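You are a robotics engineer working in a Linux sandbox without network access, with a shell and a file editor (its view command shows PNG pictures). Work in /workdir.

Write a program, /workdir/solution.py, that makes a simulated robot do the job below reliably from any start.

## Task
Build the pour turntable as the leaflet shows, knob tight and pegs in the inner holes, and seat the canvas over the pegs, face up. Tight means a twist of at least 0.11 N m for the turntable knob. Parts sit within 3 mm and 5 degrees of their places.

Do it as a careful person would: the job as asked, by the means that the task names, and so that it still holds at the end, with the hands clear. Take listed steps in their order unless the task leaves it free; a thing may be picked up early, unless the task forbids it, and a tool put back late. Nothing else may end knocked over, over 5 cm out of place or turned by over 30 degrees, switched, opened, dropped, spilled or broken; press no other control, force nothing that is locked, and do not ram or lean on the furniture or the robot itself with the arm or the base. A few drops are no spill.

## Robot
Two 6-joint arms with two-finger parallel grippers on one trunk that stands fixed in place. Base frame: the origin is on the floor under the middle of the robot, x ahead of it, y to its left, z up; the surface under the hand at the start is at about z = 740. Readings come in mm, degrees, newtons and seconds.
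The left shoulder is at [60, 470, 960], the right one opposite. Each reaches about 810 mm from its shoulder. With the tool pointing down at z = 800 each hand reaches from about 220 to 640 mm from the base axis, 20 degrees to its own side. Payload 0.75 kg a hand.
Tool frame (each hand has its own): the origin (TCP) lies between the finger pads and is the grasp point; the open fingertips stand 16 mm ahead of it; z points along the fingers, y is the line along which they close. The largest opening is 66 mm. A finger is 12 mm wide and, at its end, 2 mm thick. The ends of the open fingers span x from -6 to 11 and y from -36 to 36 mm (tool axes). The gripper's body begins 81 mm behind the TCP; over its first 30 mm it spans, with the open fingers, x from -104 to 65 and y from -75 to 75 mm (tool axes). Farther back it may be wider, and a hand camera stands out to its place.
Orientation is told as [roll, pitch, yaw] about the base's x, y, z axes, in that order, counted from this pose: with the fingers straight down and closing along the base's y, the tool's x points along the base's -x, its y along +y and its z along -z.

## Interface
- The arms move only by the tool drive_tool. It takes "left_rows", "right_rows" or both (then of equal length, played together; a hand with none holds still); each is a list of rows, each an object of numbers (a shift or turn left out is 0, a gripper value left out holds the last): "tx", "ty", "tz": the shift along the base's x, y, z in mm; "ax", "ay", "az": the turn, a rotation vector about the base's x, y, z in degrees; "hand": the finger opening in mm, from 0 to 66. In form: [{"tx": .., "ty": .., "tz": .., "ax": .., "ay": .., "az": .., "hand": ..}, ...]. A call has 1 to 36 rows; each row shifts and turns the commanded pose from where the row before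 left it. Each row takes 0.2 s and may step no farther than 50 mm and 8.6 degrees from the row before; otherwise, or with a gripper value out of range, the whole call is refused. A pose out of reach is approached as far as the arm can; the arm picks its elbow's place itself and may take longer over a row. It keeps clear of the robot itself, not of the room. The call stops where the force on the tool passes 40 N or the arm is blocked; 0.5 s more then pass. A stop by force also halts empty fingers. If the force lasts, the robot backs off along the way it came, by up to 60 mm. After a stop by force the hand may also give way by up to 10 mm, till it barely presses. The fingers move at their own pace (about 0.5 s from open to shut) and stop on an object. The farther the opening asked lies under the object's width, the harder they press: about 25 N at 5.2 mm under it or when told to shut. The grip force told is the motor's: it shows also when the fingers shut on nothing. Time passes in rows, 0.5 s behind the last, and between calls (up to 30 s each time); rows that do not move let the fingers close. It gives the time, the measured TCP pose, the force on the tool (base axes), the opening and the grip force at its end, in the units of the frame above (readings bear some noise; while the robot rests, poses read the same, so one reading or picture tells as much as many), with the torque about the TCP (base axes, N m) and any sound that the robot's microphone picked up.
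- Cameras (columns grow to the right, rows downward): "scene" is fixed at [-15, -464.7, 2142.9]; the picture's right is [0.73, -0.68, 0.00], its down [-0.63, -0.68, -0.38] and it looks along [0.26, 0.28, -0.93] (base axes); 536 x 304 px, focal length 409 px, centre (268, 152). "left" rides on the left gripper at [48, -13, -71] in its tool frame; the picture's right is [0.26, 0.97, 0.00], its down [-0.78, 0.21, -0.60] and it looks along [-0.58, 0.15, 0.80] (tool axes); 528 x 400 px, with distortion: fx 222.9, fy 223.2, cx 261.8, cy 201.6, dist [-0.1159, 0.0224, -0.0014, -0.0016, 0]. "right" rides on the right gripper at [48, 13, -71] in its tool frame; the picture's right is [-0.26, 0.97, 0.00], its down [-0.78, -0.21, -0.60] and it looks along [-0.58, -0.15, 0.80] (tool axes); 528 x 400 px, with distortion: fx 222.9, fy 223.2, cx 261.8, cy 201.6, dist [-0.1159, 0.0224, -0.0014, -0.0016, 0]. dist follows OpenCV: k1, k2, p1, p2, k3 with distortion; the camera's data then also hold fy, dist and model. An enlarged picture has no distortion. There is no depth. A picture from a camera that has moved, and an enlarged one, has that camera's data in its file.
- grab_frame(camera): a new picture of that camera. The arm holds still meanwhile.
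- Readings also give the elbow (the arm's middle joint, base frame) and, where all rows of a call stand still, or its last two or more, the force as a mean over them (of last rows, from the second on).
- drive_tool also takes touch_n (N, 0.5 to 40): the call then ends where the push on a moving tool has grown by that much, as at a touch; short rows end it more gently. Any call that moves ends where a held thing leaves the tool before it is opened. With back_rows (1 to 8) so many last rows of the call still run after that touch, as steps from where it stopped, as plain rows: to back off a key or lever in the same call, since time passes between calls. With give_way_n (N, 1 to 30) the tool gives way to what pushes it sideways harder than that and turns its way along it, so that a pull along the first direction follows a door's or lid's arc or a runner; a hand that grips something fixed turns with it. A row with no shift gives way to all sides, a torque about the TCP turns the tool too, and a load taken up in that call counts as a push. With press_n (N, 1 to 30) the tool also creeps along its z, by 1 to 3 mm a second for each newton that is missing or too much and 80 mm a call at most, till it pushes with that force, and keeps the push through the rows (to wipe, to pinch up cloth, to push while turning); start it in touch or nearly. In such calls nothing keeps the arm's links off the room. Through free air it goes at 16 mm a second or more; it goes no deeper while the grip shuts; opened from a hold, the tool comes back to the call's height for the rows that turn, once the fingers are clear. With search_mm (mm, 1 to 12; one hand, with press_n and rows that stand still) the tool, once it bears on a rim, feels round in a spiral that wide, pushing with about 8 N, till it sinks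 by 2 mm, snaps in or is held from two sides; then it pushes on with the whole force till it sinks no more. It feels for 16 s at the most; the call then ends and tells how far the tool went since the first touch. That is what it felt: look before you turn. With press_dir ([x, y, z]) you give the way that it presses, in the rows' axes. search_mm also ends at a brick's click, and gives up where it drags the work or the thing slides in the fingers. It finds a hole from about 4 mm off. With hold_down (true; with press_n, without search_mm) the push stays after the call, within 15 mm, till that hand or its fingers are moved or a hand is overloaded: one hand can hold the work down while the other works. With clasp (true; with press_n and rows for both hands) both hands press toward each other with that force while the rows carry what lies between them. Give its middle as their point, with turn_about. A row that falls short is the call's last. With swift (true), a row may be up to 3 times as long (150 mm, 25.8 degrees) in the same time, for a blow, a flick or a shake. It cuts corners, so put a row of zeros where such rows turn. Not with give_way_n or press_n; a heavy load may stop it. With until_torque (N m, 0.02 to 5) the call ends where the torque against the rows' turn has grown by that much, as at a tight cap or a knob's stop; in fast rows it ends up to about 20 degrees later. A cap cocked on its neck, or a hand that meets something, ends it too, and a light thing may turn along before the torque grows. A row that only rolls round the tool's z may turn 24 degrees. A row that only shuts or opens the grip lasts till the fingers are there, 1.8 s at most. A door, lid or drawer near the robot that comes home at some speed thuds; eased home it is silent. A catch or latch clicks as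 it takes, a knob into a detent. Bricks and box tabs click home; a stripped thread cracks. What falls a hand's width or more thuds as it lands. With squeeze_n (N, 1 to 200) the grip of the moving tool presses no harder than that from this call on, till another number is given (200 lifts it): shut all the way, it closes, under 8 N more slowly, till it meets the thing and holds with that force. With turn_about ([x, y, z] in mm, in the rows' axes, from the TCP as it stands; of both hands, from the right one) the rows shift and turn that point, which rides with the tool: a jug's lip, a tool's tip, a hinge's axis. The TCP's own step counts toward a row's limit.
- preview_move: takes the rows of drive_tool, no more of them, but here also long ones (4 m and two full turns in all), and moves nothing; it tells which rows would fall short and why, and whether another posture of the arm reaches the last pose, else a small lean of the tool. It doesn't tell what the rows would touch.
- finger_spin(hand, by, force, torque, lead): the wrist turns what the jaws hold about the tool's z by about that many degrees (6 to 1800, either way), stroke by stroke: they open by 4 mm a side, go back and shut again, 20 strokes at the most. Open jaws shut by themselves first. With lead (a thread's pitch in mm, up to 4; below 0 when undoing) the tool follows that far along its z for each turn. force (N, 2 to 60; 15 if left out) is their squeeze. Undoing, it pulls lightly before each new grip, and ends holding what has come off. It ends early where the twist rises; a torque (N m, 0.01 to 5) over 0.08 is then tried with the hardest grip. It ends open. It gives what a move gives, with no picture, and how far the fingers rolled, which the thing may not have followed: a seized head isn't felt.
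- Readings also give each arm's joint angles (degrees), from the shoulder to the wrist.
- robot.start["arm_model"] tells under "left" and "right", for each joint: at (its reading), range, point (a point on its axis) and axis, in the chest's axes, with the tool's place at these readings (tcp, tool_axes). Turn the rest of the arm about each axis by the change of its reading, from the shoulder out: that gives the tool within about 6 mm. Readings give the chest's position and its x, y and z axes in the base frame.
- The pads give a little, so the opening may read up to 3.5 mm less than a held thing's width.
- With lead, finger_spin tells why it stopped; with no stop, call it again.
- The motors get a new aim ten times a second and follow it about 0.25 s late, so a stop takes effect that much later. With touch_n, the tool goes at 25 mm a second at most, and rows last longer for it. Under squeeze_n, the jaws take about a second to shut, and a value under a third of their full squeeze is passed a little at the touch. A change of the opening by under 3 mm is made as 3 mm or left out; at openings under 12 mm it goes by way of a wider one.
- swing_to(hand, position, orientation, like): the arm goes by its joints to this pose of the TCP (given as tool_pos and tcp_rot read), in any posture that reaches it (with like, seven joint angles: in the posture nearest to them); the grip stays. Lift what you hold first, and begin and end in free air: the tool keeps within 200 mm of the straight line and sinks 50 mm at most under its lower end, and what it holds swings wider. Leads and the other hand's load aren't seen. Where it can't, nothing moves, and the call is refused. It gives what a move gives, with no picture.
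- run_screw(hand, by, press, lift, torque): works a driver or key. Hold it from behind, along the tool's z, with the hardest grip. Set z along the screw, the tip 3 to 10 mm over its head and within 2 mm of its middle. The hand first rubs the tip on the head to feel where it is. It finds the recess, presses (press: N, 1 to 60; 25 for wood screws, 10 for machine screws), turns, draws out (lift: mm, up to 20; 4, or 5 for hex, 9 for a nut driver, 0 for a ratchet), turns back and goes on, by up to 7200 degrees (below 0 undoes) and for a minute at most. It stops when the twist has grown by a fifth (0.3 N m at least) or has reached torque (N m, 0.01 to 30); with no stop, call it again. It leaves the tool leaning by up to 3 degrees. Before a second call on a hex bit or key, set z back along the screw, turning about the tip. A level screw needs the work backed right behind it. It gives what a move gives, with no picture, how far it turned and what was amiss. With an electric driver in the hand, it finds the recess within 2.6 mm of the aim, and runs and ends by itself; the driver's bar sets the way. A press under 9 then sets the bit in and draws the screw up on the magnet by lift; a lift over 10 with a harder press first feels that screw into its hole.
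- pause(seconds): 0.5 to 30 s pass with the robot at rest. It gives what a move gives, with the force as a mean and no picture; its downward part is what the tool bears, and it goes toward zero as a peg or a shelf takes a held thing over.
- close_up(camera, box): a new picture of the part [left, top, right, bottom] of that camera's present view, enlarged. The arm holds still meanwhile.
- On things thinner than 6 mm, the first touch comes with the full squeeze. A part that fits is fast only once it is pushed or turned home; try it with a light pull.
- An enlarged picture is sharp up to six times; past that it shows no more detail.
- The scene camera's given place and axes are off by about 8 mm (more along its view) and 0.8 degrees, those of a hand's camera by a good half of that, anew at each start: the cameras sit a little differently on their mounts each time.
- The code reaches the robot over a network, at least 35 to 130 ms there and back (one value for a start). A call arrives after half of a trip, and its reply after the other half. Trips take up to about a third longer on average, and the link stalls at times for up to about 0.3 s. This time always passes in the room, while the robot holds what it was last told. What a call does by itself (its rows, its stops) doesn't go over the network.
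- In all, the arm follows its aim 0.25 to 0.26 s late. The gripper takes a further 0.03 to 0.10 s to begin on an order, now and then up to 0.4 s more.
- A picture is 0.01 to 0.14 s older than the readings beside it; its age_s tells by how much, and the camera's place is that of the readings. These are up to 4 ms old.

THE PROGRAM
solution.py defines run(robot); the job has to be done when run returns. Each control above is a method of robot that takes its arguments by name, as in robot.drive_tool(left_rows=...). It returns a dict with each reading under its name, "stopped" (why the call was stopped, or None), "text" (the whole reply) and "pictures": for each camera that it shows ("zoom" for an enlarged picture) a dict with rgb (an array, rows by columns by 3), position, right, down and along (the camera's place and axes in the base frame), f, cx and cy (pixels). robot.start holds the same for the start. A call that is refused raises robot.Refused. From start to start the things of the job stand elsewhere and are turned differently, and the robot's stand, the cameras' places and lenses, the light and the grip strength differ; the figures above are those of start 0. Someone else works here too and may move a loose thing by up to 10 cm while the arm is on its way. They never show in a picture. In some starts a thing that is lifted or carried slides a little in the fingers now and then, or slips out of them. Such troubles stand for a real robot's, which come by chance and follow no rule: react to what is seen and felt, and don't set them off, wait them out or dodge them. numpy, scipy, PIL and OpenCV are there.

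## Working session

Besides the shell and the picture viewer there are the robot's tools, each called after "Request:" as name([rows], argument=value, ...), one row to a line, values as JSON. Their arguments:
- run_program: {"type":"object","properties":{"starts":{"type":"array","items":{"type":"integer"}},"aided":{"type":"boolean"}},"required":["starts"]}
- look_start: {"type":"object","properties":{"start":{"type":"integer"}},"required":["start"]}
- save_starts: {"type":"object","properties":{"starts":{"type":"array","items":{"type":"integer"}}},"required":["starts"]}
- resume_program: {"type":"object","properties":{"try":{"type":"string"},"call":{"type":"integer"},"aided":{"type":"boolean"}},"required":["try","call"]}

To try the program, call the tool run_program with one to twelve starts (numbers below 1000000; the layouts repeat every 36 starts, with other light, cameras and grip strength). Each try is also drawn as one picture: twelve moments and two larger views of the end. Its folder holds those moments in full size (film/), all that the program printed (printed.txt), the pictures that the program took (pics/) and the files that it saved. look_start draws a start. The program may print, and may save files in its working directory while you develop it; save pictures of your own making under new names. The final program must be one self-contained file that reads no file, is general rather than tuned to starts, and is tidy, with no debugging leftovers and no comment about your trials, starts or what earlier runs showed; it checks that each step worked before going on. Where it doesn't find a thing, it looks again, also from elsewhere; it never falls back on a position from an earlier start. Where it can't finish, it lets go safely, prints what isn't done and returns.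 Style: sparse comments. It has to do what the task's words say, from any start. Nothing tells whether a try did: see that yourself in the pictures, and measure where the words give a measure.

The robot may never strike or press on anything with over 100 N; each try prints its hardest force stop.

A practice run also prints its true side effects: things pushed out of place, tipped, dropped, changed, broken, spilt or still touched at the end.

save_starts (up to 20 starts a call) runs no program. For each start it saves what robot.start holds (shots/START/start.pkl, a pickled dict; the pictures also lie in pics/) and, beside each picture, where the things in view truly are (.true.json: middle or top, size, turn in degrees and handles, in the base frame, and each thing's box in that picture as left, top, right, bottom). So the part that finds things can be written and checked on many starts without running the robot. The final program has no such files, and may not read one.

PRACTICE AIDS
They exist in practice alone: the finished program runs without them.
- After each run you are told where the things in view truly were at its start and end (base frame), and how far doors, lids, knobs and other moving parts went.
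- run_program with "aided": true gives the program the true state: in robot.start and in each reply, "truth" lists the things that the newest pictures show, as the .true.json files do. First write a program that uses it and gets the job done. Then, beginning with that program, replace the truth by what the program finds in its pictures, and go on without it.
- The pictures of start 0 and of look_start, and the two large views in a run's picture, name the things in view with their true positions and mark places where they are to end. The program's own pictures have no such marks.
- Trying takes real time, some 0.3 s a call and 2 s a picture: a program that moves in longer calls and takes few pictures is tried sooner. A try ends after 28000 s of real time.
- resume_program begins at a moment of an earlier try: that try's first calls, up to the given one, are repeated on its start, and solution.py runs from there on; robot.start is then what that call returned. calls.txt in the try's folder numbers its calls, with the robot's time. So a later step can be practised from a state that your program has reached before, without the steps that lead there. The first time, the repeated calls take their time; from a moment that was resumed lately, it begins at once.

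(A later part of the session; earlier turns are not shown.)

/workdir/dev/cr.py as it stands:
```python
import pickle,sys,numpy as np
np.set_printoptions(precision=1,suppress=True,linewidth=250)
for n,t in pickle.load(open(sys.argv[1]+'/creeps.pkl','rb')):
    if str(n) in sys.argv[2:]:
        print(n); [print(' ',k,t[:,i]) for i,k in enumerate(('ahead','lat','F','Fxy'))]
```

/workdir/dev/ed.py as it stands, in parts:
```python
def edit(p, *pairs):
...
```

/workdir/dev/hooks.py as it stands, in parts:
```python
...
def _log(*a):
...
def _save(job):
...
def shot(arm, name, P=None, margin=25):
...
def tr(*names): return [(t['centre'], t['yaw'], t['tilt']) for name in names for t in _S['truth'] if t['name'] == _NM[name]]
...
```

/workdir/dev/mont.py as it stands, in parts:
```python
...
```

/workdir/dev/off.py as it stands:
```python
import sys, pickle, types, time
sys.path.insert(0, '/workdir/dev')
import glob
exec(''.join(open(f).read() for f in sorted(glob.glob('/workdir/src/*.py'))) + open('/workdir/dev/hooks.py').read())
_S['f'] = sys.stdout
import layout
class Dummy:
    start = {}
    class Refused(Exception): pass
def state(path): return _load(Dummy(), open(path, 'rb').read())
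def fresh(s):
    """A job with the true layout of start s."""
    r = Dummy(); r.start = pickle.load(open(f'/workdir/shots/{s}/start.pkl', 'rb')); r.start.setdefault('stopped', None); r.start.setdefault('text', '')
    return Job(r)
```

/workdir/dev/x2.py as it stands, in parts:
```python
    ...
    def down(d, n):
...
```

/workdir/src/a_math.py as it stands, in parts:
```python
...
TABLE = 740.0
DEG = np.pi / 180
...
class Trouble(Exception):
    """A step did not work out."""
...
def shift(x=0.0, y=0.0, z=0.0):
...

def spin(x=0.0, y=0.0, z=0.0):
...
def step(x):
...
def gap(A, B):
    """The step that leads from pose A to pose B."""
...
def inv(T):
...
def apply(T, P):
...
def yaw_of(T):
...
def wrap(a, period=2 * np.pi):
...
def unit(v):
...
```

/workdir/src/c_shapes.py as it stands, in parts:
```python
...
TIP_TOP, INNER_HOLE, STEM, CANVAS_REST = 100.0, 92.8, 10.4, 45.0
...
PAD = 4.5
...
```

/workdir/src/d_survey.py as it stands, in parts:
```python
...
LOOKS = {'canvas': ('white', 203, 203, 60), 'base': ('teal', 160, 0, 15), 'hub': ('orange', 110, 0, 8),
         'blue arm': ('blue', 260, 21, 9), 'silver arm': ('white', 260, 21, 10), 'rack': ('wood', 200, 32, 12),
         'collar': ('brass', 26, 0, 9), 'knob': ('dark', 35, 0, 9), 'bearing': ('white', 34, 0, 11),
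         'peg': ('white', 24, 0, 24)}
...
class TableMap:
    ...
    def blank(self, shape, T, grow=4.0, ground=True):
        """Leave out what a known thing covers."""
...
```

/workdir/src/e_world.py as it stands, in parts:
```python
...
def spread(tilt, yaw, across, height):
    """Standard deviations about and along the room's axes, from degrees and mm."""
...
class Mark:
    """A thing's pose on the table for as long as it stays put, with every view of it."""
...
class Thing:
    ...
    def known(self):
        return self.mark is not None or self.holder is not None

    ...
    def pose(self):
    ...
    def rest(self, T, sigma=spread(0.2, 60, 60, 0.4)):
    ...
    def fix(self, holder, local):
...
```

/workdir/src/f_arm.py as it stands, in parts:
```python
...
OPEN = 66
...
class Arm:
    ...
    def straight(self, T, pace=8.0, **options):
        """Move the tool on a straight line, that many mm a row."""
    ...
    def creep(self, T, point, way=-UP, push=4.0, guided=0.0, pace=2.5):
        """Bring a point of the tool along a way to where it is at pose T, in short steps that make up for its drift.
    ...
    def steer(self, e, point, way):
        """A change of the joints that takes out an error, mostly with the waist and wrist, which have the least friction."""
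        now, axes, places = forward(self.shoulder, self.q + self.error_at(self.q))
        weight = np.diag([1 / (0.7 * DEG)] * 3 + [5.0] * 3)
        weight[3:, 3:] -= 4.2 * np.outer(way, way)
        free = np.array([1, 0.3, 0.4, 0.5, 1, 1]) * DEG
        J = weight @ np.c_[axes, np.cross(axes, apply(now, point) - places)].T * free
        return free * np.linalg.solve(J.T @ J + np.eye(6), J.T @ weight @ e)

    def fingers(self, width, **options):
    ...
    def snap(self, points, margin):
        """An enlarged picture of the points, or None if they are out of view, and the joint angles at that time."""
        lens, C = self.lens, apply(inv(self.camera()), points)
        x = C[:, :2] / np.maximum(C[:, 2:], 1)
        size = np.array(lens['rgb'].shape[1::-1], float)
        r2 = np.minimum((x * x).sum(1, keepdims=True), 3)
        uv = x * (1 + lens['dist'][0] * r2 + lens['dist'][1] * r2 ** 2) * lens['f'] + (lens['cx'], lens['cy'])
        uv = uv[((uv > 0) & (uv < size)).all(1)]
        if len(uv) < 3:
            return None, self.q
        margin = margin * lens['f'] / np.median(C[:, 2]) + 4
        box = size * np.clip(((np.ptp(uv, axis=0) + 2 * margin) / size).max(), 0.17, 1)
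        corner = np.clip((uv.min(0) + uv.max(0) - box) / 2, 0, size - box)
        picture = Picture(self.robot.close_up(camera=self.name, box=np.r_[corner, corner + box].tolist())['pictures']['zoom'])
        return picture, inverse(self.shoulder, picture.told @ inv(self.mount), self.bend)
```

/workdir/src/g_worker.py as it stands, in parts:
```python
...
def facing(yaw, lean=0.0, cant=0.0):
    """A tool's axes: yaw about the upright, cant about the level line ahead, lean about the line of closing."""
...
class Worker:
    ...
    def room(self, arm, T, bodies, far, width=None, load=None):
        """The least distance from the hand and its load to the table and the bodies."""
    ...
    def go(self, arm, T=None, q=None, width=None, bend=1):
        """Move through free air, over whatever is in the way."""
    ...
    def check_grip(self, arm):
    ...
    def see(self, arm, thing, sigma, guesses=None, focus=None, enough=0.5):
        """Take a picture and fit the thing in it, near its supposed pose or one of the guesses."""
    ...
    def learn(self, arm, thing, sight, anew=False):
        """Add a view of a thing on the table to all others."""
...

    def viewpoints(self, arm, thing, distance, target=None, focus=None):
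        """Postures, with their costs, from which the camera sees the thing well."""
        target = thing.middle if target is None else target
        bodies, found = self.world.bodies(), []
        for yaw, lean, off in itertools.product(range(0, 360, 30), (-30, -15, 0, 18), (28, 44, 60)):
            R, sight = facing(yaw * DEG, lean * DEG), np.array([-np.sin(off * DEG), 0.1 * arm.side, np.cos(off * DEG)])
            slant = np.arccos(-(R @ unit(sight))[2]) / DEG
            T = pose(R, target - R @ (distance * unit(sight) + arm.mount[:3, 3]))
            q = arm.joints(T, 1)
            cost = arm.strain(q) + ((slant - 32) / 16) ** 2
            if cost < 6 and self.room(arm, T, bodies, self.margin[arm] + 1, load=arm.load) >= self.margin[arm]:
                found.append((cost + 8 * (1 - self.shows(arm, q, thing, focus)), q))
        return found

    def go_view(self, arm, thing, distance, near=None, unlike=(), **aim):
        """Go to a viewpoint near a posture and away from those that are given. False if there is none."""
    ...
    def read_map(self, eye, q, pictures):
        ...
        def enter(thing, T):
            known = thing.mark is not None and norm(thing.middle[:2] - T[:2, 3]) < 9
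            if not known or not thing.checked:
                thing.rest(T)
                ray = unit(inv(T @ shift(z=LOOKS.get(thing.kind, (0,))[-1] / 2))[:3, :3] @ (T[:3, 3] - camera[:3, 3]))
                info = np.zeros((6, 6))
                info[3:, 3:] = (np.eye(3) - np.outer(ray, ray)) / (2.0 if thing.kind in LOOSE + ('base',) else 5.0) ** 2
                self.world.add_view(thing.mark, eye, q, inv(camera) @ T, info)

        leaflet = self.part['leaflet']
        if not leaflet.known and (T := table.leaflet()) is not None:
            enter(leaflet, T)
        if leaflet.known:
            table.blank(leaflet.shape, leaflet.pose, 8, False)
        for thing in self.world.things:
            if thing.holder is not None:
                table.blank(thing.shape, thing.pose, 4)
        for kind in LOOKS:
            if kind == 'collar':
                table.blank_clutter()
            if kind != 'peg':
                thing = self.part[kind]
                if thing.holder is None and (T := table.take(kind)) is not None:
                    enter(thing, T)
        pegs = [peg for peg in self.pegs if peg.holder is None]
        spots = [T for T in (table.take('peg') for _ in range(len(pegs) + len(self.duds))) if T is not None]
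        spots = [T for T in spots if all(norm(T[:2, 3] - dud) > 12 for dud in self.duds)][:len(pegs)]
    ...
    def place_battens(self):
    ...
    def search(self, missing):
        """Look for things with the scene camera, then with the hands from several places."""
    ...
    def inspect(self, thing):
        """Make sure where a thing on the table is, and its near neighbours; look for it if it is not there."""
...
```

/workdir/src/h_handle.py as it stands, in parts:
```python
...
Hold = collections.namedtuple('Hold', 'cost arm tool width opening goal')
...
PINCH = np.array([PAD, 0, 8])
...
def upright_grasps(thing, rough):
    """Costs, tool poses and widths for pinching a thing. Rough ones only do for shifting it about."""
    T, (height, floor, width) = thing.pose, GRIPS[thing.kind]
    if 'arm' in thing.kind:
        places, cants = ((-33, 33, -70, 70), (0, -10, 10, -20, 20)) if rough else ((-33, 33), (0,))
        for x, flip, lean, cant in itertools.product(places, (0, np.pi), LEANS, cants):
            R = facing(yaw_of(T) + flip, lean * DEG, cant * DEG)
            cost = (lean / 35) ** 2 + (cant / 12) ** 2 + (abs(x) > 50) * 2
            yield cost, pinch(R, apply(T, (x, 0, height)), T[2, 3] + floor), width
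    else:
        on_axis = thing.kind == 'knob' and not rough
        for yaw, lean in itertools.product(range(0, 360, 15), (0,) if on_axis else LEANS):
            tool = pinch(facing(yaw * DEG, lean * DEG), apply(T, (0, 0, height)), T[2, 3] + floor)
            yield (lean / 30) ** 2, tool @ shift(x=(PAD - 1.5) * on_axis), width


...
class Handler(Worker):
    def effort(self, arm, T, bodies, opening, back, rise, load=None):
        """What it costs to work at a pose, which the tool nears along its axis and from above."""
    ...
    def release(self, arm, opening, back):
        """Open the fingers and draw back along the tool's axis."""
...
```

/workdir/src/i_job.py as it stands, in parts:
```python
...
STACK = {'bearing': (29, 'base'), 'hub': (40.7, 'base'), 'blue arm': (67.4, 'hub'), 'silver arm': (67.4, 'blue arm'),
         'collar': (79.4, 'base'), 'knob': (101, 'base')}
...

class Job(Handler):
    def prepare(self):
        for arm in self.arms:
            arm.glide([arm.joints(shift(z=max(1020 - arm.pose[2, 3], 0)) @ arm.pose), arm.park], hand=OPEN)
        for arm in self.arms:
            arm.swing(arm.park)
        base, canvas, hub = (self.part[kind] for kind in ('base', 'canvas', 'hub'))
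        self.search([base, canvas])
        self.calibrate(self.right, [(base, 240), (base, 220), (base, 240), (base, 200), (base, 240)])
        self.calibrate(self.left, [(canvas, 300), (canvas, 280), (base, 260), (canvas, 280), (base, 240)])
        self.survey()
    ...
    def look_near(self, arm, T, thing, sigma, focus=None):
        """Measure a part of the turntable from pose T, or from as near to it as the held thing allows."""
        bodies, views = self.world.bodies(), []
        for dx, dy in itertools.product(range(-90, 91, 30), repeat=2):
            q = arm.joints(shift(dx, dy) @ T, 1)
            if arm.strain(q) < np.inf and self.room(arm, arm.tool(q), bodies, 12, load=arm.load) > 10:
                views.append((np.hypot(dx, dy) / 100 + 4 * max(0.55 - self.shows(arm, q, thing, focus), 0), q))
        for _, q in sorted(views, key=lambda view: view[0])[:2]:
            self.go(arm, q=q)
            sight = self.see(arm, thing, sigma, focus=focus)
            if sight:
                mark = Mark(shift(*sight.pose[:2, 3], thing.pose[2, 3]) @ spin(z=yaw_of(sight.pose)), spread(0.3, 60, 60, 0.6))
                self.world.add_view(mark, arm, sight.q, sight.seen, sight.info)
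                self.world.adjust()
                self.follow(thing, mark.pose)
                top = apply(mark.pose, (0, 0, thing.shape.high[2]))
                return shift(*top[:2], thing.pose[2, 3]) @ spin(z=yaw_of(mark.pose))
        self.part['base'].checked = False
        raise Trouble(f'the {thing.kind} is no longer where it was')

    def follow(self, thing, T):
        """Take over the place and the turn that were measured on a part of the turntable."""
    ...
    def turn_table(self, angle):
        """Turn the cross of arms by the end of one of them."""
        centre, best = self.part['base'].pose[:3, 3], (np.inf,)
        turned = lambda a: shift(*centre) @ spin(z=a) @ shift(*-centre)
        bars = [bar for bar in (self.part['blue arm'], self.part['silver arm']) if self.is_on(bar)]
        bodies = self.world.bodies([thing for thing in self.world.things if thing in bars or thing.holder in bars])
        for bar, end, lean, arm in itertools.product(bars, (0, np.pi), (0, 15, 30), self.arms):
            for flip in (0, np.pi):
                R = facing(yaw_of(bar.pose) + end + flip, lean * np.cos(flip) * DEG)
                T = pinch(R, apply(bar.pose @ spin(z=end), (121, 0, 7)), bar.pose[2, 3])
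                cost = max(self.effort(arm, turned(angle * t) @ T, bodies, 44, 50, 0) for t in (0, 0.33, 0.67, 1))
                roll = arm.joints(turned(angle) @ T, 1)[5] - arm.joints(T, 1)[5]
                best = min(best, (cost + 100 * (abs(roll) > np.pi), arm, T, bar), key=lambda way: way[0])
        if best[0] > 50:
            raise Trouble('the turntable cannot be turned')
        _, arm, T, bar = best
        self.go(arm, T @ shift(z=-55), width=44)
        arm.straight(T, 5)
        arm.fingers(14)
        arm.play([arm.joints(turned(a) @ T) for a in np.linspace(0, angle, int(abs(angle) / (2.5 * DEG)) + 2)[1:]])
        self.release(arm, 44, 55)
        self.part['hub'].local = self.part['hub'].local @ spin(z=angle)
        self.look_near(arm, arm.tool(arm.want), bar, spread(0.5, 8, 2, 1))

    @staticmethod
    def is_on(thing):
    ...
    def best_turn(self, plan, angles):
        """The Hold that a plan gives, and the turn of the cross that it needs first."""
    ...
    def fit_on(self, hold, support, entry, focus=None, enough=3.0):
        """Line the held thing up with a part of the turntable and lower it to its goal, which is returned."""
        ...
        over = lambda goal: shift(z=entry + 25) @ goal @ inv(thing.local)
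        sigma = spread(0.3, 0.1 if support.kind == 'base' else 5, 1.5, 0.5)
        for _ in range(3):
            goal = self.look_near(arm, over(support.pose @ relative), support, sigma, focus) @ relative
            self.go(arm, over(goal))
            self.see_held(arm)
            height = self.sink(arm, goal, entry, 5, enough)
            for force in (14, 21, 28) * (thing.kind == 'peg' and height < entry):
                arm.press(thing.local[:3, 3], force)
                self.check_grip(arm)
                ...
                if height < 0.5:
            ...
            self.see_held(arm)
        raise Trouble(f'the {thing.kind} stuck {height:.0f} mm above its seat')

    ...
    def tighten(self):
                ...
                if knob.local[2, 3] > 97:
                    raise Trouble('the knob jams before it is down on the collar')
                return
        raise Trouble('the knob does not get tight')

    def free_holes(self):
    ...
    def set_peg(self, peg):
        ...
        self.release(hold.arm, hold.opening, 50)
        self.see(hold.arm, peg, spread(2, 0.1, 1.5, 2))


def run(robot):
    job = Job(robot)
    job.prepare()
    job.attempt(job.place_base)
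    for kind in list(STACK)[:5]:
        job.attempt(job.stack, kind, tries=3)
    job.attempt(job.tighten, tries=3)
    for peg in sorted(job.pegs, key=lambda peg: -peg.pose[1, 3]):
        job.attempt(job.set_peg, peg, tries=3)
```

```bash
cd /workdir && sed -i "s/(14, 21, 28) \* (thing.kind == 'peg' and height < entry):/(14, 21, 28) if thing.kind == 'peg' and height < entry else ():/" src/i_job.py; for s in 9 6; do grep -v 'learn\|see_fing\|see r knob\|twist False' runs/027_start$s/log.txt | cut -c1-200 | sed -n '/attempt tighten/,$p' | tail -12;  done; echo; grep -v 'learn\|see_fing\|see r knob\|n 10 entry\|n 9 entry\|take w' runs/027_start11/log.txt | cut -c1-190 | sed -n '/attempt place_base/,$p' | grep -v 'see r \(base\|bear\|coll\|hub\)'; python3 dev/cr.py runs/027_start9 $(seq 495 502); python3 dev/cr.py runs/027_start6 $(seq 535 541)
```

```text
 460  inspect peg
 463   see l peg share 0.92 n 106 d 180 off 5.1 err [-6.1  1.7  0.9] tilt 0.1/0
 463  plan peg left cost 0.6 lean 0 open 41 q [-15.  25. 117.  -1.  37. -14.] -> [330.  14. 809.] q [-59.  43.  65.  -1.  70. -25.]
 465  see l peg share 0.95 n 106 d 169 off 0.6 err [-6.2  1.6  0.6] tilt 0.2/0
 477  creep -> -0.2 n 10 entry: lat 0.6 1.0 1.3 ang 0.3 F0 2.4 after: maxlat 1.3 maxFxy 1.7 maxF 0.0 end F 2.3 2.5 2.9
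 478  take width 21.4
 481  see l peg share 0.93 n 64 d 114 off 1.1 err [-5.4  1.8 -0.7] tilt 1.1/1 moved [-0.3  0.4  0.  -0.8  0.  -0.8]
 483  see l blue arm share 0.77 n 65 d 197 off 3.9 err [-3.7  2.1 -0.1] yaw 0.2 tilt 0.2/0
 485  see l peg share 0.87 n 65 d 114 off 0.5 err [-4.   1.9  0.2] tilt 0.2/0 moved [ 0.1 -0.4 -0.  -0.2 -0.1  0.5]
 502  creep -> 0.1 n 17 entry: lat 0.8 0.2 0.6 ang 0.4 F0 2.4 after: maxlat 0.6 maxFxy 2.7 maxF 6.1 end F 6.1 6.5 4.5
 502 CRASH TypeError("can't multiply sequence by non-int of type 'numpy.bool'") [('run', 2002), ('run', 1855), ('_attempt2', 1993), ('attempt', 1584), ('set_peg', 1841), ('fit_on', 1754)]
 502 END t=689 real=827 in calls 788
 507  inspect peg
 510   see l peg share 0.90 n 107 d 180 off 1.7 err [-5.4 -0.   1.1] tilt 0.1/0
 510  plan peg left cost 1.2 lean 18 open 41 q [ -30.   19.  131.   33.   34. -117.] -> [466.  19. 809.] q [-44.  50.  53. -14.  62.  49.]
 512  see l peg share 0.96 n 106 d 167 off 0.9 err [-4.7 -0.8  0.4] tilt 0.0/0
 524  creep -> -0.3 n 10 entry: lat 1.3 2.0 1.0 ang 0.3 F0 3.0 after: maxlat 1.0 maxFxy 1.5 maxF 0.0 end F 2.3 3.3 2.5
 525  take width 21.5
 528  see l peg share 0.89 n 64 d 110 off 0.5 err [-4.3 -1.5 -0.3] tilt 0.6/1 moved [ 0.2 -0.2  0.  -0.  -0.2 -0.4]
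 530  see l silver arm share 0.75 n 79 d 203 off 1.8 err [-4.5  0.2 -0.6] yaw -0.5 tilt 0.2/0
 532  see l peg share 0.89 n 64 d 110 off 0.0 err [-3.6  0.4  0.6] tilt 0.9/1 moved [-0.1 -0.1  0.  -0.  -0.  -0. ]
 541  creep -> -0.4 n 9 entry: lat 3.1 2.6 ang 1.3 F0 0.6 after: maxlat 2.6 maxFxy 15.3 maxF 2.9 end F 1.3 1.7 4.7
 541 CRASH TypeError("can't multiply sequence by non-int of type 'numpy.bool'") [('run', 2002), ('run', 1855), ('_attempt2', 1993), ('attempt', 1584), ('set_peg', 1841), ('fit_on', 1754)]
 541 END t=788 real=917 in calls 877

  42 attempt place_base [] t=82 real=57
  42  base_spot [418.9  22.8] -> [384. -50.] []
  42  plan base right cost 0.4 lean 18 open 28 q [55. 52. 60. -2. 47. 13.] -> [384. -50. 740.] q [53. 38. 89. -2. 33. 12.]
  54  creep -> 0.3 n 8 entry: lat 0.8 0.6 1.7 ang 0.2 F0 4.1 after: maxlat 1.7 maxFxy 9.1 maxF 0.0 end F 4.7 3.8 4.3
  56  STOPPED stopped in row 12 (right hand): the held thing left the tool; the commanded pose is now the measured one
  56  TEXT ['stopped in row 12 (right hand): the held thing left the tool; the commanded pose is now the measured one']
  58  inspect base
  61  base_spot [399.6  -9.5] -> [384. -50.] []
  61  plan base right cost 0.1 lean 9 open 28 q [54. 50. 63.  0. 55. 11.] -> [384. -50. 740.] q [52. 42. 79.  0. 47. 10.]
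  79  creep -> 0.5 n 14 entry: lat 1.4 0.2 0.0 ang 0.3 F0 2.9 after: maxlat 0.0 maxFxy 5.8 maxF 0.0 end F 3.7 2.9 2.5
  83  inspect base
  86  base_spot [385.  -35.8] -> [385.  -35.8] []
  86 attempt stack ['bearing'] t=146 real=94
  86  inspect bearing
  88  plan bearing right cost 0.6 lean 12 open 52 q [63. 43. 85.  9. 59. 31.] -> [385. -36. 769.] q [ 58.  51.  62. -11.  66. -76.]
 107  creep -> -1.0 n 15 entry: lat 0.6 0.5 0.8 ang 0.6 F0 2.4 after: maxlat 0.8 maxFxy 2.9 maxF 0.0 end F 2.3 1.9 1.6
 134  creep -> 66.6 n 19 entry: lat 1.0 1.0 1.1 ang 0.7 F0 1.9 after: maxlat 1.1 maxFxy 2.4 maxF 2.2 end F 2.2 2.4 7.3
 136  rub True (0.8,0.4,-0.0|7) (0.2,-2.0,-1.6|2)
 162  creep -> 3.9 n 26 entry: lat 0.4 ang 0.9 F0 1.9 after: maxlat 0.9 maxFxy 4.4 maxF 2.3 end F 1.3 1.8 7.1
 167 attempt stack ['hub'] t=225 real=156
 167  inspect hub
 170  plan hub right cost 0.0 lean 0 open 66 q [30. 38. 92.  2. 47.  1.] -> [386. -36. 781.] q [53. 49. 62.  2. 66.  3.]
 188  creep -> -0.4 n 14 entry: lat 1.0 0.9 1.4 ang 0.2 F0 2.2 after: maxlat 1.4 maxFxy 4.9 maxF 0.0 end F 2.5 1.9 2.4
 236  creep -> 3.2 n 40 entry: lat 0.6 0.6 0.5 ang 0.1 F0 0.7 after: maxlat 0.5 maxFxy 5.1 maxF 2.7 end F 1.7 1.4 6.6
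 240 attempt stack ['blue arm'] t=300 real=219
 240  inspect blue arm
 242   see r blue arm share 0.81 n 292 d 210 off 6.4 err [-10.2  -2.7   0.1] yaw -0.3 tilt 0.5/0
 242  plan blue arm right cost 2.2 lean 0 open 38 q [ 33.  18. 136.   2.  23. -21.] -> [386. -36. 807.] q [49. 51. 54.  2. 72. 60.]
 244  see r blue arm share 0.81 n 185 d 143 off 1.4 err [-9.  -2.4 -1.3] yaw -0.4 tilt 0.2/0
 261  creep -> -0.8 n 15 entry: lat 2.4 1.6 1.8 ang 0.7 F0 2.9 after: maxlat 1.8 maxFxy 1.9 maxF 0.0 end F 4.0 2.9 3.8
 265  see r blue arm share 0.85 n 82 d 89 off 0.6 err [-9.4 -3.  -0.4] yaw -0.5 tilt 2.1/1 moved [-0.1  1.2 -0.1 -0.4 -0.2 -0.4]
 269  see r blue arm share 0.83 n 82 d 89 off 0.4 err [-7.7 -2.8 -1.3] yaw -0.3 tilt 2.6/3 moved [ 0.1 -1.1  0.1 -0.1 -0.1 -0.3]
 289  creep -> 26.4 n 20 entry: lat 0.3 0.7 0.5 ang 0.5 F0 0.6 after: maxlat 1.5 maxFxy 5.1 maxF 0.8 end F 0.6 5.6 6.0
 291  rub True (-0.2,0.1,-0.6|7) (-0.3,-0.5,-2.0|4)
 293  creep -> 24.1 n 2 entry: lat 0.3 ang 0.3 F0 4.6 after: maxlat 0.3 maxFxy 7.7 maxF 0.0 end F 4.6 7.0
 294  rub True (0.3,0.2,-2.5|5)
 295  creep -> 20.0 n 1 entry: lat 0.3 ang 0.3 F0 6.6 after: maxlat 0.3 maxFxy 13.9 maxF 0.0 end F 6.6
 297  rub True (0.7,0.4,-0.9|8) (-1.6,-1.8,-4.4|-2)
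 301  creep -> 10.4 n 4 entry: lat 0.4 ang 0.8 F0 0.8 after: maxlat 0.5 maxFxy 6.3 maxF 3.4 end F 3.4 5.5 9.7
 313  rub True (0.1,0.1,-0.4|10) (-0.1,0.1,-0.3|4) (-0.1,0.0,-0.3|5) (-0.0,-0.0,-0.4|3) (-0.4,-0.5,0.0|-0) (0.1,0.2,-0.5|13) (-0.1,0.2,-0.5|1) (-0.1,0.3,-0.3|5) (-0.1,0.1,-0.2|7) (-0.1,-0.0,
 317  creep -> 0.4 n 4 entry: lat 0.4 ang 0.3 F0 1.9 after: maxlat 1.1 maxFxy 10.4 maxF 1.9 end F 1.1 1.3 -1.3
 319 attempt stack ['silver arm'] t=394 real=328
 319  inspect silver arm
 322   see r silver arm share 0.78 n 276 d 213 off 3.2 err [-11.7  -1.2  -0.3] yaw -0.5 tilt 0.3/0
 322  plan silver arm right cost 2.1 lean 0 open 38 q [ -5.  24. 122.   2.  30.   5.] -> [385. -35. 807.] q [ 52.  41.  73.   2.  63. -29.]
 324  see r silver arm share 0.83 n 221 d 160 off 0.9 err [-11.1  -1.6  -0.8] yaw -0.6 tilt 0.3/0
 341  creep -> -0.4 n 15 entry: lat 0.6 0.8 0.3 ang 0.5 F0 2.7 after: maxlat 0.3 maxFxy 3.7 maxF 0.0 end F 3.5 2.2 3.3
 345  see r silver arm share 0.89 n 54 d 114 off 0.5 err [-11.3  -2.    0.6] yaw -0.4 tilt 1.4/1 moved [-0.2 -1.4  0.3  0.3  0.1  0.4]
 347  see r blue arm share 0.84 n 226 d 160 off 2.8 err [-7.  -3.9 -0.1] yaw -0.1 tilt 0.1/0
 349  see r silver arm share 0.87 n 51 d 115 off 2.0 err [-6.9 -4.1  3.2] yaw 0.2 tilt 1.7/5 moved [-0.5  2.6  0.5 -1.3  0.3 -1.5]
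 373  creep -> 16.0 n 24 entry: lat 0.5 0.5 0.6 ang 0.4 F0 0.1 after: maxlat 0.9 maxFxy 5.0 maxF 3.3 end F 1.7 4.8 6.8
 374  rub True (0.0,-0.2,-4.6|2)
 377  creep -> 8.3 n 3 entry: lat 0.4 ang 0.2 F0 4.3 after: maxlat 0.4 maxFxy 1.5 maxF 4.3 end F 4.3 4.9 5.1
 379  rub True (0.3,0.0,-1.2|5) (-1.0,-0.8,-2.4|1)
 380  creep -> 5.4 n 1 entry: lat 1.3 ang 0.6 F0 6.2 after: maxlat 1.3 maxFxy 2.2 maxF 0.0 end F 6.2
 385 attempt stack ['collar'] t=464 real=408
 385  inspect collar
 388  plan collar right cost 6.2 lean 0 open 44 q [  6.  36.  98.   2.  43. -37.] -> [386. -37. 819.] q [ 53.  46.  61.   2.  70. -27.]
 406  creep -> -0.1 n 14 entry: lat 1.8 0.4 1.5 ang 0.5 F0 2.5 after: maxlat 2.0 maxFxy 4.7 maxF 0.0 end F 1.2 2.0 3.4
 438  creep -> 3.5 n 24 entry: lat 0.7 0.3 0.9 ang 0.2 F0 1.6 after: maxlat 0.9 maxFxy 3.3 maxF 3.7 end F 2.1 2.9 7.2
 442 attempt tighten [] t=526 real=476
 442  inspect knob
 445  plan knob right cost 0.1 lean 0 open 52 q [ 50.  26. 118.   2.  33.   7.] -> [385. -36. 841.] q [53. 44. 60.  2. 73. 19.]
 463  creep -> 0.5 n 14 entry: lat 0.1 0.3 0.3 ang 0.3 F0 2.8 after: maxlat 0.3 maxFxy 2.4 maxF 0.0 end F 3.2 2.9 3.0
 487  creep -> 4.1 n 16 entry: lat 0.2 1.0 1.2 ang 1.8 F0 1.9 after: maxlat 1.2 maxFxy 2.3 maxF 0.0 end F 2.2 2.5 7.0
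 495  creep -> -0.9 n 2 entry: lat 1.8 ang 2.2 F0 1.3 after: maxlat 1.8 maxFxy 9.7 maxF 0.0 end F 1.3 1.0
 501  twist False q6 146 Tz 0.1 F [-5.3 -5.1  0.4] [([392.0, -33.0, 845.0], 49.0, 0), ([392.0, -33.0, 790.0], 69.0, 0)]
 505  creep -> 0.5 n 1 entry: lat 1.2 ang 1.5 F0 0.5 after: maxlat 1.2 maxFxy 10.1 maxF 0.0 end F 0.5
 509  twist False q6 146 Tz 0.07 F [-5.4 -7.9 -1. ] [([392.0, -33.0, 844.0], 120.0, 0), ([393.0, -33.0, 790.0], 69.0, 0)]
 517  twist False q6 146 Tz 0.06 F [0.1 0.  0.2] [([392.0, -33.0, 843.0], -167.0, 0), ([392.0, -33.0, 790.0], 69.0, 0)]
 522  creep -> -0.5 n 2 entry: lat 1.1 ang 1.3 F0 1.9 after: maxlat 1.1 maxFxy 3.3 maxF 0.0 end F 1.9 3.0
 525  twist False q6 146 Tz 0.01 F [-3.1 -3.1  0.5] [([393.0, -33.0, 842.0], -97.0, 0), ([393.0, -33.0, 790.0], 69.0, 0)]
 532  twist False q6 146 Tz 0.05 F [-5.4 -6.8 -0.6] [([393.0, -33.0, 841.0], -16.0, 0), ([393.0, -33.0, 790.0], 69.0, 0)]
 538  twist False q6 146 Tz 0.06 F [-6.3 -7.7 -0.7] [([393.0, -33.0, 840.0], 52.0, 0), ([393.0, -33.0, 790.0], 69.0, 0)]
 544  STOPPED stopped in row 22 (right hand): the torque grew by the amount asked; the commanded pose is now the measured one
 552  twist True q6 33 Tz 0.3 F [ 2.1  1.9 -2. ] [([393.0, -32.0, 839.0], -112.0, 0), ([393.0, -32.0, 790.0], 69.0, 0)]
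 555 attempt set_peg ['peg'] t=755 real=911
 555  inspect peg
 558   see l peg share 0.88 n 107 d 170 off 2.3 err [-2.3 -2.6  1. ] tilt 0.1/0
 559   see l peg share 0.93 n 116 d 187 off 2.8 err [-3.8 -2.   1.2] tilt 89.7/90
 559  plan peg left cost 1.0 lean 12 open 41 q [-27.  12. 143.  12.  35.  23.] -> [296. -22. 809.] q [-68.  41.  70.  12.  62. 114.]
 561  see l peg share 0.94 n 112 d 159 off 1.1 err [-3.1 -1.5  0.8] tilt 0.0/0
 577  see l peg share 0.94 n 74 d 104 off 0.3 err [-3.7 -1.   0. ] tilt 0.9/1 moved [ 0.   0.1 -0.   0.1  0.3  0. ]
 579  see l blue arm share 0.13 n 89 d 175 off 14.2 FAILED
 581  see l blue arm share 0.33 n 27 d 150 off 4.7 FAILED
 583  see l peg share 0.90 n 74 d 105 off 0.1 err [-5.8 -2.1  1.2] tilt 0.9/1 moved [ 0.1 -0.   0.   0.  -0.  -0.1]
 595  inspect peg
 598   see l peg share 0.86 n 108 d 170 off 1.3 err [-6.2 -2.5  1.2] tilt 0.7/0
 599   see l peg no fit FAILED
 599  plan peg left cost 0.6 lean 0 open 41 q [-59.  32. 103.   1.  45.  60.] -> [401.  57. 809.] q [-51.  45.  63.   1.  72.  47.]
 601  see l peg share 0.90 n 108 d 158 off 1.1 err [-5.4 -2.9  1.1] tilt 0.2/0
 616  see l peg share 0.92 n 64 d 102 off 0.4 err [-4.8 -2.7  0.5] tilt 0.5/0 moved [ 0.2  0.1 -0.   0.2 -0.2  0.3]
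 618  see l silver arm no fit FAILED
 620  see l silver arm share 0.26 n 75 d 187 off 0.5 FAILED
 622  see l peg share 0.90 n 75 d 102 off 2.5 err [-5.7 -2.   0.7] tilt 6.1/6 moved [-6.6  2.9 -0.  -1.  -2.2  0.7]
 633  creep -> 3.8 n 11 entry: lat 2.7 2.4 2.4 ang 0.3 F0 1.9 after: maxlat 2.4 maxFxy 4.1 maxF 0.0 end F 3.8 3.2 10.1
 635  inspect peg
 638   see l peg share 0.91 n 108 d 171 off 1.3 err [-5.6 -2.4  1.2] tilt 0.7/0
 639   see l peg no fit FAILED
 639  plan peg left cost 0.6 lean 0 open 41 q [-59.  32. 103.   1.  45.  60.] -> [401.  57. 809.] q [-51.  44.  63.   1.  72.  47.]
 641  see l peg share 0.91 n 109 d 158 off 0.7 err [-5.1 -2.7  0.8] tilt 0.3/0
 656  see l peg share 0.91 n 66 d 102 off 0.4 err [-4.7 -2.8 -0.1] tilt 0.8/1 moved [ 0.1 -0.2  0.   0.2 -0.3  0.1]
 658  see l silver arm no fit FAILED
 660  see l silver arm share 0.28 n 75 d 187 off 0.9 FAILED
 660  TROUBLE the silver arm is no longer where it was
 660 CRASH Trouble('the silver arm is no longer where it was') [('run', 2002), ('run', 1855), ('_attempt2', 1993), ('attempt', 1584), ('set_peg', 1841), ('fit_on', 1750), ('look_near', 1617)
 660 END t=898 real=1052 in calls 998
502
  ahead [36.2 31.1 30.2 29.7 27.7 24.3 22.1 19.9 16.3 15.  12.3 10.5  8.3  7.   5.   3.1  0.1]
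  lat [1.7 1.9 0.2 1.3 1.2 0.6 0.4 0.8 0.2 0.6 0.2 0.5 0.4 0.3 0.5 0.5 0.2]
  F [1.  1.8 0.7 3.1 2.3 2.5 3.  2.8 1.9 2.8 2.5 3.5 4.  5.8 6.1 6.5 4.5]
  Fxy [3.5 1.3 3.3 2.3 2.1 2.2 2.9 2.6 0.4 2.4 1.3 2.7 1.1 0.6 1.  0.2 2.4]
541
  ahead [25.7 20.9 11.2 10.1 10.2  8.   3.5  3.3 -0.4]
  lat [3.1 2.6 1.3 1.  1.  0.9 0.8 1.  1.3]
  F [0.4 0.7 1.1 2.9 1.3 1.  1.3 1.7 4.7]
  Fxy [ 7.6  2.1 13.1 13.9  6.  12.7 13.9 12.4 15.3]
```

```bash
cd /workdir && ls runs/027_start11/ov/*knob.jpg | tr '\n' ' '; python3 dev/mont.py view/a.png 6 0.26 $(ls runs/027_start11/ov/*knob.jpg | tail -8) runs/027_start11/ov/0579*.jpg runs/027_start11/ov/0581*.jpg runs/027_start11/ov/0349*.jpg runs/027_start11/ov/0269*.jpg
```

```text
runs/027_start11/ov/0445_knob.jpg runs/027_start11/ov/0447_knob.jpg runs/027_start11/ov/0467_knob.jpg runs/027_start11/ov/0471_knob.jpg runs/027_start11/ov/0493_knob.jpg runs/027_start11/ov/0504_knob.jpg runs/027_start11/ov/0512_knob.jpg runs/027_start11/ov/0520_knob.jpg runs/027_start11/ov/0528_knob.jpg runs/027_start11/ov/0535_knob.jpg runs/027_start11/ov/0541_knob.jpg 
```

View /workdir/view/a.png

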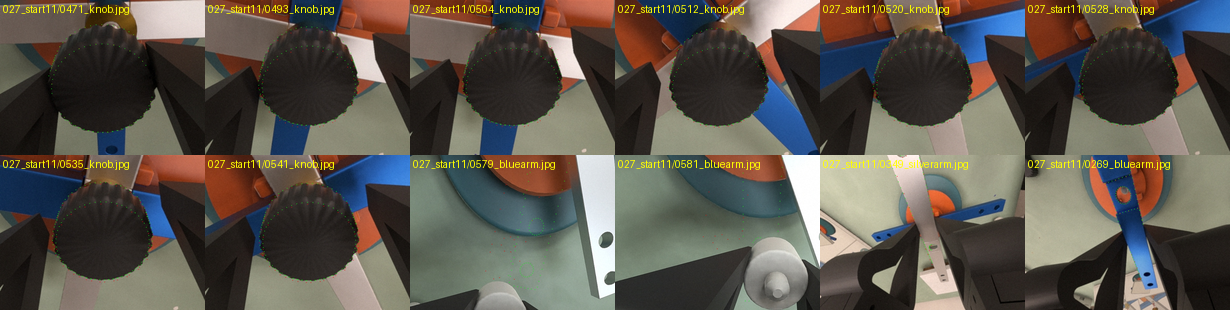

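```bash
cd /workdir && grep -h 'see l canvas' runs/027*/log.txt | cut -c1-110 | head -9; python3 - <<'E'
exec(open('/workdir/dev/ed.py').read())
edit('src/e_world.py',
"        return self.mark is not None or self.holder is not None",
"        return self.holder.known if isinstance(self.holder, Thing) else bool(self.mark or self.holder)")
edit('src/f_arm.py',
"        weight = np.diag([1 / (0.7 * DEG)] * 3 + [5.0] * 3)",
"        lever = 60 if self.held and self.held.kind == 'canvas' else 16\n        weight = np.diag([5.0 * lever] * 3 + [5.0] * 3)")
edit('src/g_worker.py',
"def viewpoints(self, arm, thing, distance, target=None, focus=None):", "def viewpoints(self, arm, thing, distance, focus=None, slant=32):",
"        target = thing.middle if target is None else target\n", "",
"""            slant = np.arccos(-(R @ unit(sight))[2]) / DEG
            T = pose(R, target - R @""", """            T = pose(R, thing.middle - R @""",
"((slant - 32) / 16) ** 2", "((np.arccos(-(R @ unit(sight))[2]) / DEG - slant) / 16) ** 2",
"""        for thing in self.world.things:
            if thing.holder is not None:
                table.blank(thing.shape, thing.pose, 4)
        for kind in LOOKS:
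""", """        if self.part['hub'].holder is self.part['base']:
            table.masks['teal'] += table.masks['orange']
        for kind in LOOKS:
            if kind == 'hub':
                for thing in self.world.things:
                    if thing.holder is not None and thing.known:
                        table.blank(thing.shape, thing.pose, 6)
""",
"""                thing.rest(T)
                ray""", """                thing.rest(T)
                ray""")
edit('src/h_handle.py',
"""            cost = (lean / 35) ** 2 + (cant / 12) ** 2 + (abs(x) > 50) * 2
""", """            unseen = x * np.cos(flip) > 0
            cost = (lean / 35) ** 2 + (cant / 12) ** 2 + (abs(x) > 50) * 2 + unseen * 1.5
""",
"((-33, 33, -70, 70), (0, -10, 10, -20, 20)) if rough else ((-33, 33), (0,))", "((-30, 30, -70, 70), (0, -10, 10, -20, 20)) if rough else ((-30, 30), (0,))")
edit('src/i_job.py',
"""                mark = Mark(shift(*sight.pose[:2, 3], thing.pose[2, 3]) @ spin(z=yaw_of(sight.pose)), spread(0.3, 60, 60, 0.6))
""", """                level = shift(*sight.pose[:2, 3], thing.pose[2, 3]) @ spin(z=yaw_of(sight.pose))
                mark = Mark(level, np.r_[sigma[:2], spread(0, 60, 60, 0.6)[2:]])
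""",
"""        self.part['base'].checked = False
        raise Trouble(f'the {thing.kind} is no longer where it was')
""", """        return None

    def find_turntable(self, arm):
        \"\"\"Look for the base, and for the way in which what is on it is turned.\"\"\"
        base = self.part['base']
        thing = next((self.part[kind] for kind in ('blue arm', 'hub') if self.is_on(self.part[kind])), base)
        tried = []
        for attempt in range(4):
            if attempt == 2 or not base.known:
                base.fix(None, None)
                self.search([base])
            if self.go_view(arm, thing, 230, unlike=tried):
                tried.append(arm.want)
                turns = (0,) if thing is base else (0, 13, -13, 26, -26, 39, -39)
                sigma = spread(1, 0.1 if thing is base else 6, 5, 0.6)
                sight = self.see(arm, thing, None, [(thing.pose @ spin(z=a * DEG), sigma) for a in turns], enough=0.6)
                if sight:
                    return self.follow(thing, sight.pose)
        raise Trouble('the turntable could not be made out')
""",
"""        self.part['hub'].local = self.part['hub'].local @ spin(z=angle)
        self.look_near(arm, arm.tool(arm.want), bar, spread(0.5, 8, 2, 1))
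""", """        self.part['hub'].local = self.part['hub'].local @ spin(z=angle)
        self.find_turntable(arm)
""",
"""        sigma = spread(0.3, 0.1 if support.kind == 'base' else 5, 1.5, 0.5)
        for _ in range(3):
            goal = self.look_near(arm, over(support.pose @ relative), support, sigma, focus) @ relative
""", """        sigma = spread(0.3, 0.1, 1.5, 0.5) if support.kind == 'base' else spread(1, 4, 1.5, 0.5)
        for _ in range(4):
            found = self.look_near(arm, over(support.pose @ relative), support, sigma, focus)
            if found is None:
                self.find_turntable(arm)
                continue
            goal = found @ relative
""",
"raise Trouble(f'the {thing.kind} stuck {height:.0f} mm above its seat')", "raise Trouble(f'the {thing.kind} does not go into its place')",
"""                    raise Trouble('the knob jams before it is down on the collar')
                return
""", """                    raise Trouble('the knob jams before it is down on the collar')
                return self.find_turntable(arm)
""",
("def run(robot):", None),
'''def run(robot):
    job = Job(robot)
    job.prepare()
    job.attempt(job.place_base)
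    for kind in list(STACK)[:5]:
        job.attempt(job.stack, kind, tries=3)
    job.attempt(job.tighten, tries=3)
    for peg in sorted(job.pegs, key=lambda peg: -peg.pose[1, 3]):
        job.attempt(job.set_peg, peg, tries=3)
    job.attempt(job.seat_canvas, tries=1)
''',
"        self.see(hold.arm, peg, spread(2, 0.1, 1.5, 2))\n", '''        self.see(hold.arm, peg, spread(2, 0.1, 1.5, 2))

    def canvas_plan(self):
        """The best Hold for carrying the canvas level from where it is onto the pegs."""
        canvas, arm, best = self.part['canvas'], self.left, Hold(25, *[None] * 5)
        bodies = self.world.bodies([canvas])
        for side, roll, pitch in itertools.product(range(0, 360, 90), (-90, 90), (14, 20)):
            tool = canvas.pose @ edge_grip(side, roll, pitch)
            cost = self.effort(arm, tool, bodies, OPEN, 70, 0) + (pitch - 14) / 4 + (tool[2, 1] * arm.side > 0)
            for quarter in range(4) if cost < best.cost else ():
                goal = self.part['blue arm'].pose @ shift(z=PEG_TOP) @ spin(z=(45 + 90 * quarter) * DEG)
                start, end = (shift(z=TABLE + CARRY - T[2, 3]) @ T @ edge_grip(side, roll) for T in (canvas.pose, goal))
                way = [start @ step(gap(start, end) * t) for t in np.linspace(0, 1, 9)]
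                joints = np.array([arm.joints(T, 1) for T in [tool] + way])
                total = cost + max(map(arm.strain, joints)) + self.effort(arm, goal @ edge_grip(side, roll), bodies, 40, 55, 0)
                load = (canvas.shape, inv(edge_grip(side, roll)))
                if (total < best.cost and np.abs(np.diff(joints, axis=0)).max() < 50 * DEG
                        and min(self.room(arm, T, bodies, 20, 17, load) for T in way) > 10):
                    best = Hold(total, arm, tool, 17, OPEN, goal)
                    self.canvas_grip = edge_grip(side, roll)
        return best if best.arm else None

    def watch_canvas(self):
        canvas = self.part['canvas']
        for slack in (1, 3):
            if sight := self.see(self.right, canvas, spread(2, 2, 3, 4) * slack):
                canvas.local = inv(self.left.pose) @ sight.pose
                return
        raise Trouble('the canvas cannot be made out in the fingers')

    def seat_canvas(self):
        canvas, arm, bars = self.part['canvas'], self.left, [self.part['blue arm'], self.part['silver arm']]
        self.inspect(canvas)
        self.place_battens()
        self.part['battens'].checked = True
        hold, angle = self.best_turn(self.canvas_plan, (0, 15, -15, 30, -30, 45))
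        if hold is None:
            raise Trouble('there is no way to carry the canvas')
        if angle:
            self.turn_table(angle)
        hold = self.canvas_plan()
        self.go_view(self.right, bars[0], 290, slant=10)
        self.right.stays = True
        seen = [self.see(self.right, bar, spread(1, 3, 1.5, 0.6)).pose for bar in bars]
        yaw = yaw_of(hold.goal) + np.mean([wrap(yaw_of(T) - yaw_of(hold.goal) - np.pi / 4, np.pi / 2) for T in seen])
        goal = shift(*np.mean([apply(T, (0, 0, PEG_TOP)) for T in seen], axis=0)) @ spin(z=yaw)
        _log('goal', goal[:3, 3], yaw / DEG, tr('blue arm', 'silver arm', 'peg')); _save(self)
        relative = inv(canvas.pose) @ hold.tool
        for back in (110, 60):
            self.go(arm, canvas.pose @ relative @ shift(z=-back), width=OPEN)
            if sight := self.see(arm, canvas, spread(1, 1, 2, 2)):
                self.learn(arm, canvas, sight)
        T = canvas.pose @ relative
        arm.creep(T, PINCH, T[:3, 2], pace=4); shot(arm, 'in', None, 90)
        _log(arm.fingers(0), arm.force, tr('canvas')); shot(arm, 'shut', None, 90)
        canvas.fix(arm, inv(self.canvas_grip))
        arm.held, arm.grip = canvas, arm.width - 3
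        level = shift(*canvas.pose[:2, 3], TABLE + CARRY) @ spin(z=yaw_of(canvas.pose))
        arm.straight(level @ self.canvas_grip, 5); shot(arm, 'lifted', None, 90); _log(arm.width, arm.force, tr('canvas'), canvas.pose[:3, 3]); _save(self)
        self.check_grip(arm)
        arm.straight(shift(z=TABLE + CARRY - goal[2, 3]) @ goal @ inv(canvas.local))
        point = canvas.local[:3, 3]
        for height in (22, 13):
            self.watch_canvas()
            arm.creep(shift(z=height) @ goal @ inv(canvas.local), point, pace=2)
        self.watch_canvas(); _log('off', gap(goal, canvas.pose) * (57.3, 57.3, 57.3, 1, 1, 1)); shot(arm, 'over', None, 90); _save(self)
        arm.creep(shift(z=-2) @ goal @ inv(canvas.local), point, guided=9, pace=2)
        self.watch_canvas(); _log('off', gap(goal, canvas.pose) * (57.3, 57.3, 57.3, 1, 1, 1)); shot(arm, 'down', None, 90)
        canvas.fix(bars[0], inv(bars[0].pose) @ goal)
        self.release(arm, 36, 60)
        sight = self.see(self.right, canvas, spread(2, 2, 3, 4)); _log('off', gap(goal, sight.pose) * (57.3, 57.3, 57.3, 1, 1, 1)); shot(arm, 'end', None, 90)
''',
"\n\nclass Job(Handler):", '''
# The pegs' shoulders over the arms' undersides; the canvas's height on its way; how far the fingers reach under it.
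PEG_TOP, CARRY, BITE = 36.0, 140.0, 32.0


def edge_grip(side, roll, pitch=None):
    """The tool's pose, from the canvas, at the middle of an edge: shut and level, or open and pitched down."""
    edge = spin(z=side * DEG) @ shift(x=BITE - 101.5)
    if pitch is None:
        tips = edge @ pose(facing(0, -90 * DEG), (0, 0, 8.5))
    else:
        tips = edge @ pose(facing(0, (pitch - 90) * DEG), (0, 0, -3 - BITE * np.tan(pitch * DEG))) @ shift(x=-OPEN / 2)
    return tips @ spin(z=roll * DEG) @ shift(x=-PAD, z=-16)


class Job(Handler):''')
E
./build.sh dev; cat > dev/p1.py <<'E'
exec(open('/workdir/dev/off.py').read())
print(edge_grip(0, 90), edge_grip(0, 90, 14))
for run in ('026_start1', '027_start9', '027_start6'):
  job = state(sorted(glob.glob(f'/workdir/runs/{run}/state*'))[-1])
  for peg in job.pegs: peg.fix(None, None)
  for (bar, x), peg in zip(job.free_holes(), job.pegs): peg.fix(bar, shift(x, 0, 12 - STEM))
  for a in range(0, 90, 15):
    job.part['hub'].local = job.part['hub'].local @ spin(z=15 * DEG); t0 = time.time()
    h = job.canvas_plan()
    print(run, round(yaw_of(job.part['blue arm'].pose) / DEG) % 90, h and (round(h.cost, 1), job.left.joints(h.tool, 1) / DEG, job.left.joints(h.goal @ job.canvas_grip, 1) / DEG), round(time.time() - t0, 1))
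E
python3 dev/p1.py
```

```text
  25  see l canvas share 0.99 n 182 d 303 off 15.7 err [ 1.2 -5.9 11.7] yaw -0.1 tilt 0.8/0
  29  see l canvas share 0.93 n 187 d 277 off 3.1 err [-5.8 -4.  -1.1] yaw -1.2 tilt 0.9/0
  35  see l canvas share 0.93 n 191 d 273 off 1.2 err [-4.9 -3.3  0.6] yaw -0.6 tilt 0.3/0
  26  see l canvas share 0.96 n 192 d 303 off 6.3 err [ 1.7 -2.1  1.4] yaw -0.5 tilt 0.8/0
  30  see l canvas share 0.98 n 155 d 284 off 4.5 err [-3.6 -6.8  0.2] yaw -0.8 tilt 0.9/0
  36  see l canvas share 0.98 n 173 d 284 off 1.1 err [-6.2  0.4  0.7] yaw -0.0 tilt 0.3/0
  25  see l canvas share 0.97 n 185 d 309 off 17.4 err [ 4.3 -7.   0.6] yaw -0.8 tilt 1.6/0
  29  see l canvas share 0.94 n 187 d 284 off 4.6 err [2.  8.6 0.8] yaw -0.6 tilt 0.9/0
  35  see l canvas share 0.95 n 189 d 288 off 0.8 err [-5.2  1.5  0.5] yaw -0.4 tilt 0.2/0
2115 solution.py
[[ -0.    0.    1.  -85.5]
 [  1.    0.    0.   -4.5]
 [ -0.    1.   -0.    8.5]
 [  0.    0.    0.    1. ]] [[ -0.    0.2   1.  -77. ]
 [  1.    0.    0.   -4.5]
 [ -0.    1.   -0.2  24.9]
 [  0.    0.    0.    1. ]]
026_start1 54 None 0.1
026_start1 69 None 0.1
026_start1 84 None 0.0
026_start1 9 None 0.1
026_start1 24 None 0.1
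026_start1 39 None 0.1
027_start9 58 (np.float64(7.2), array([   2. ,   51.1,   92.8,  -81.7,   78.1, -125.1]), array([ -39.4,   44.2,  115. , -142.5,   72.2, -101.2])) 0.1
027_start9 73 None 0.1
027_start9 88 None 0.1
027_start9 13 None 0.1
027_start9 28 None 0.1
027_start9 43 None 0.1
027_start6 2 (np.float64(10.7), array([-53.5,  37.3, 125.3, 119.6,  59.2, 106.4]), array([-59.7,  47.5, 104.7, 160.6,  62.3,  99.4])) 0.1
027_start6 17 None 0.1
027_start6 32 None 0.1
027_start6 47 None 0.1
027_start6 62 None 0.1
027_start6 77 None 0.1
```

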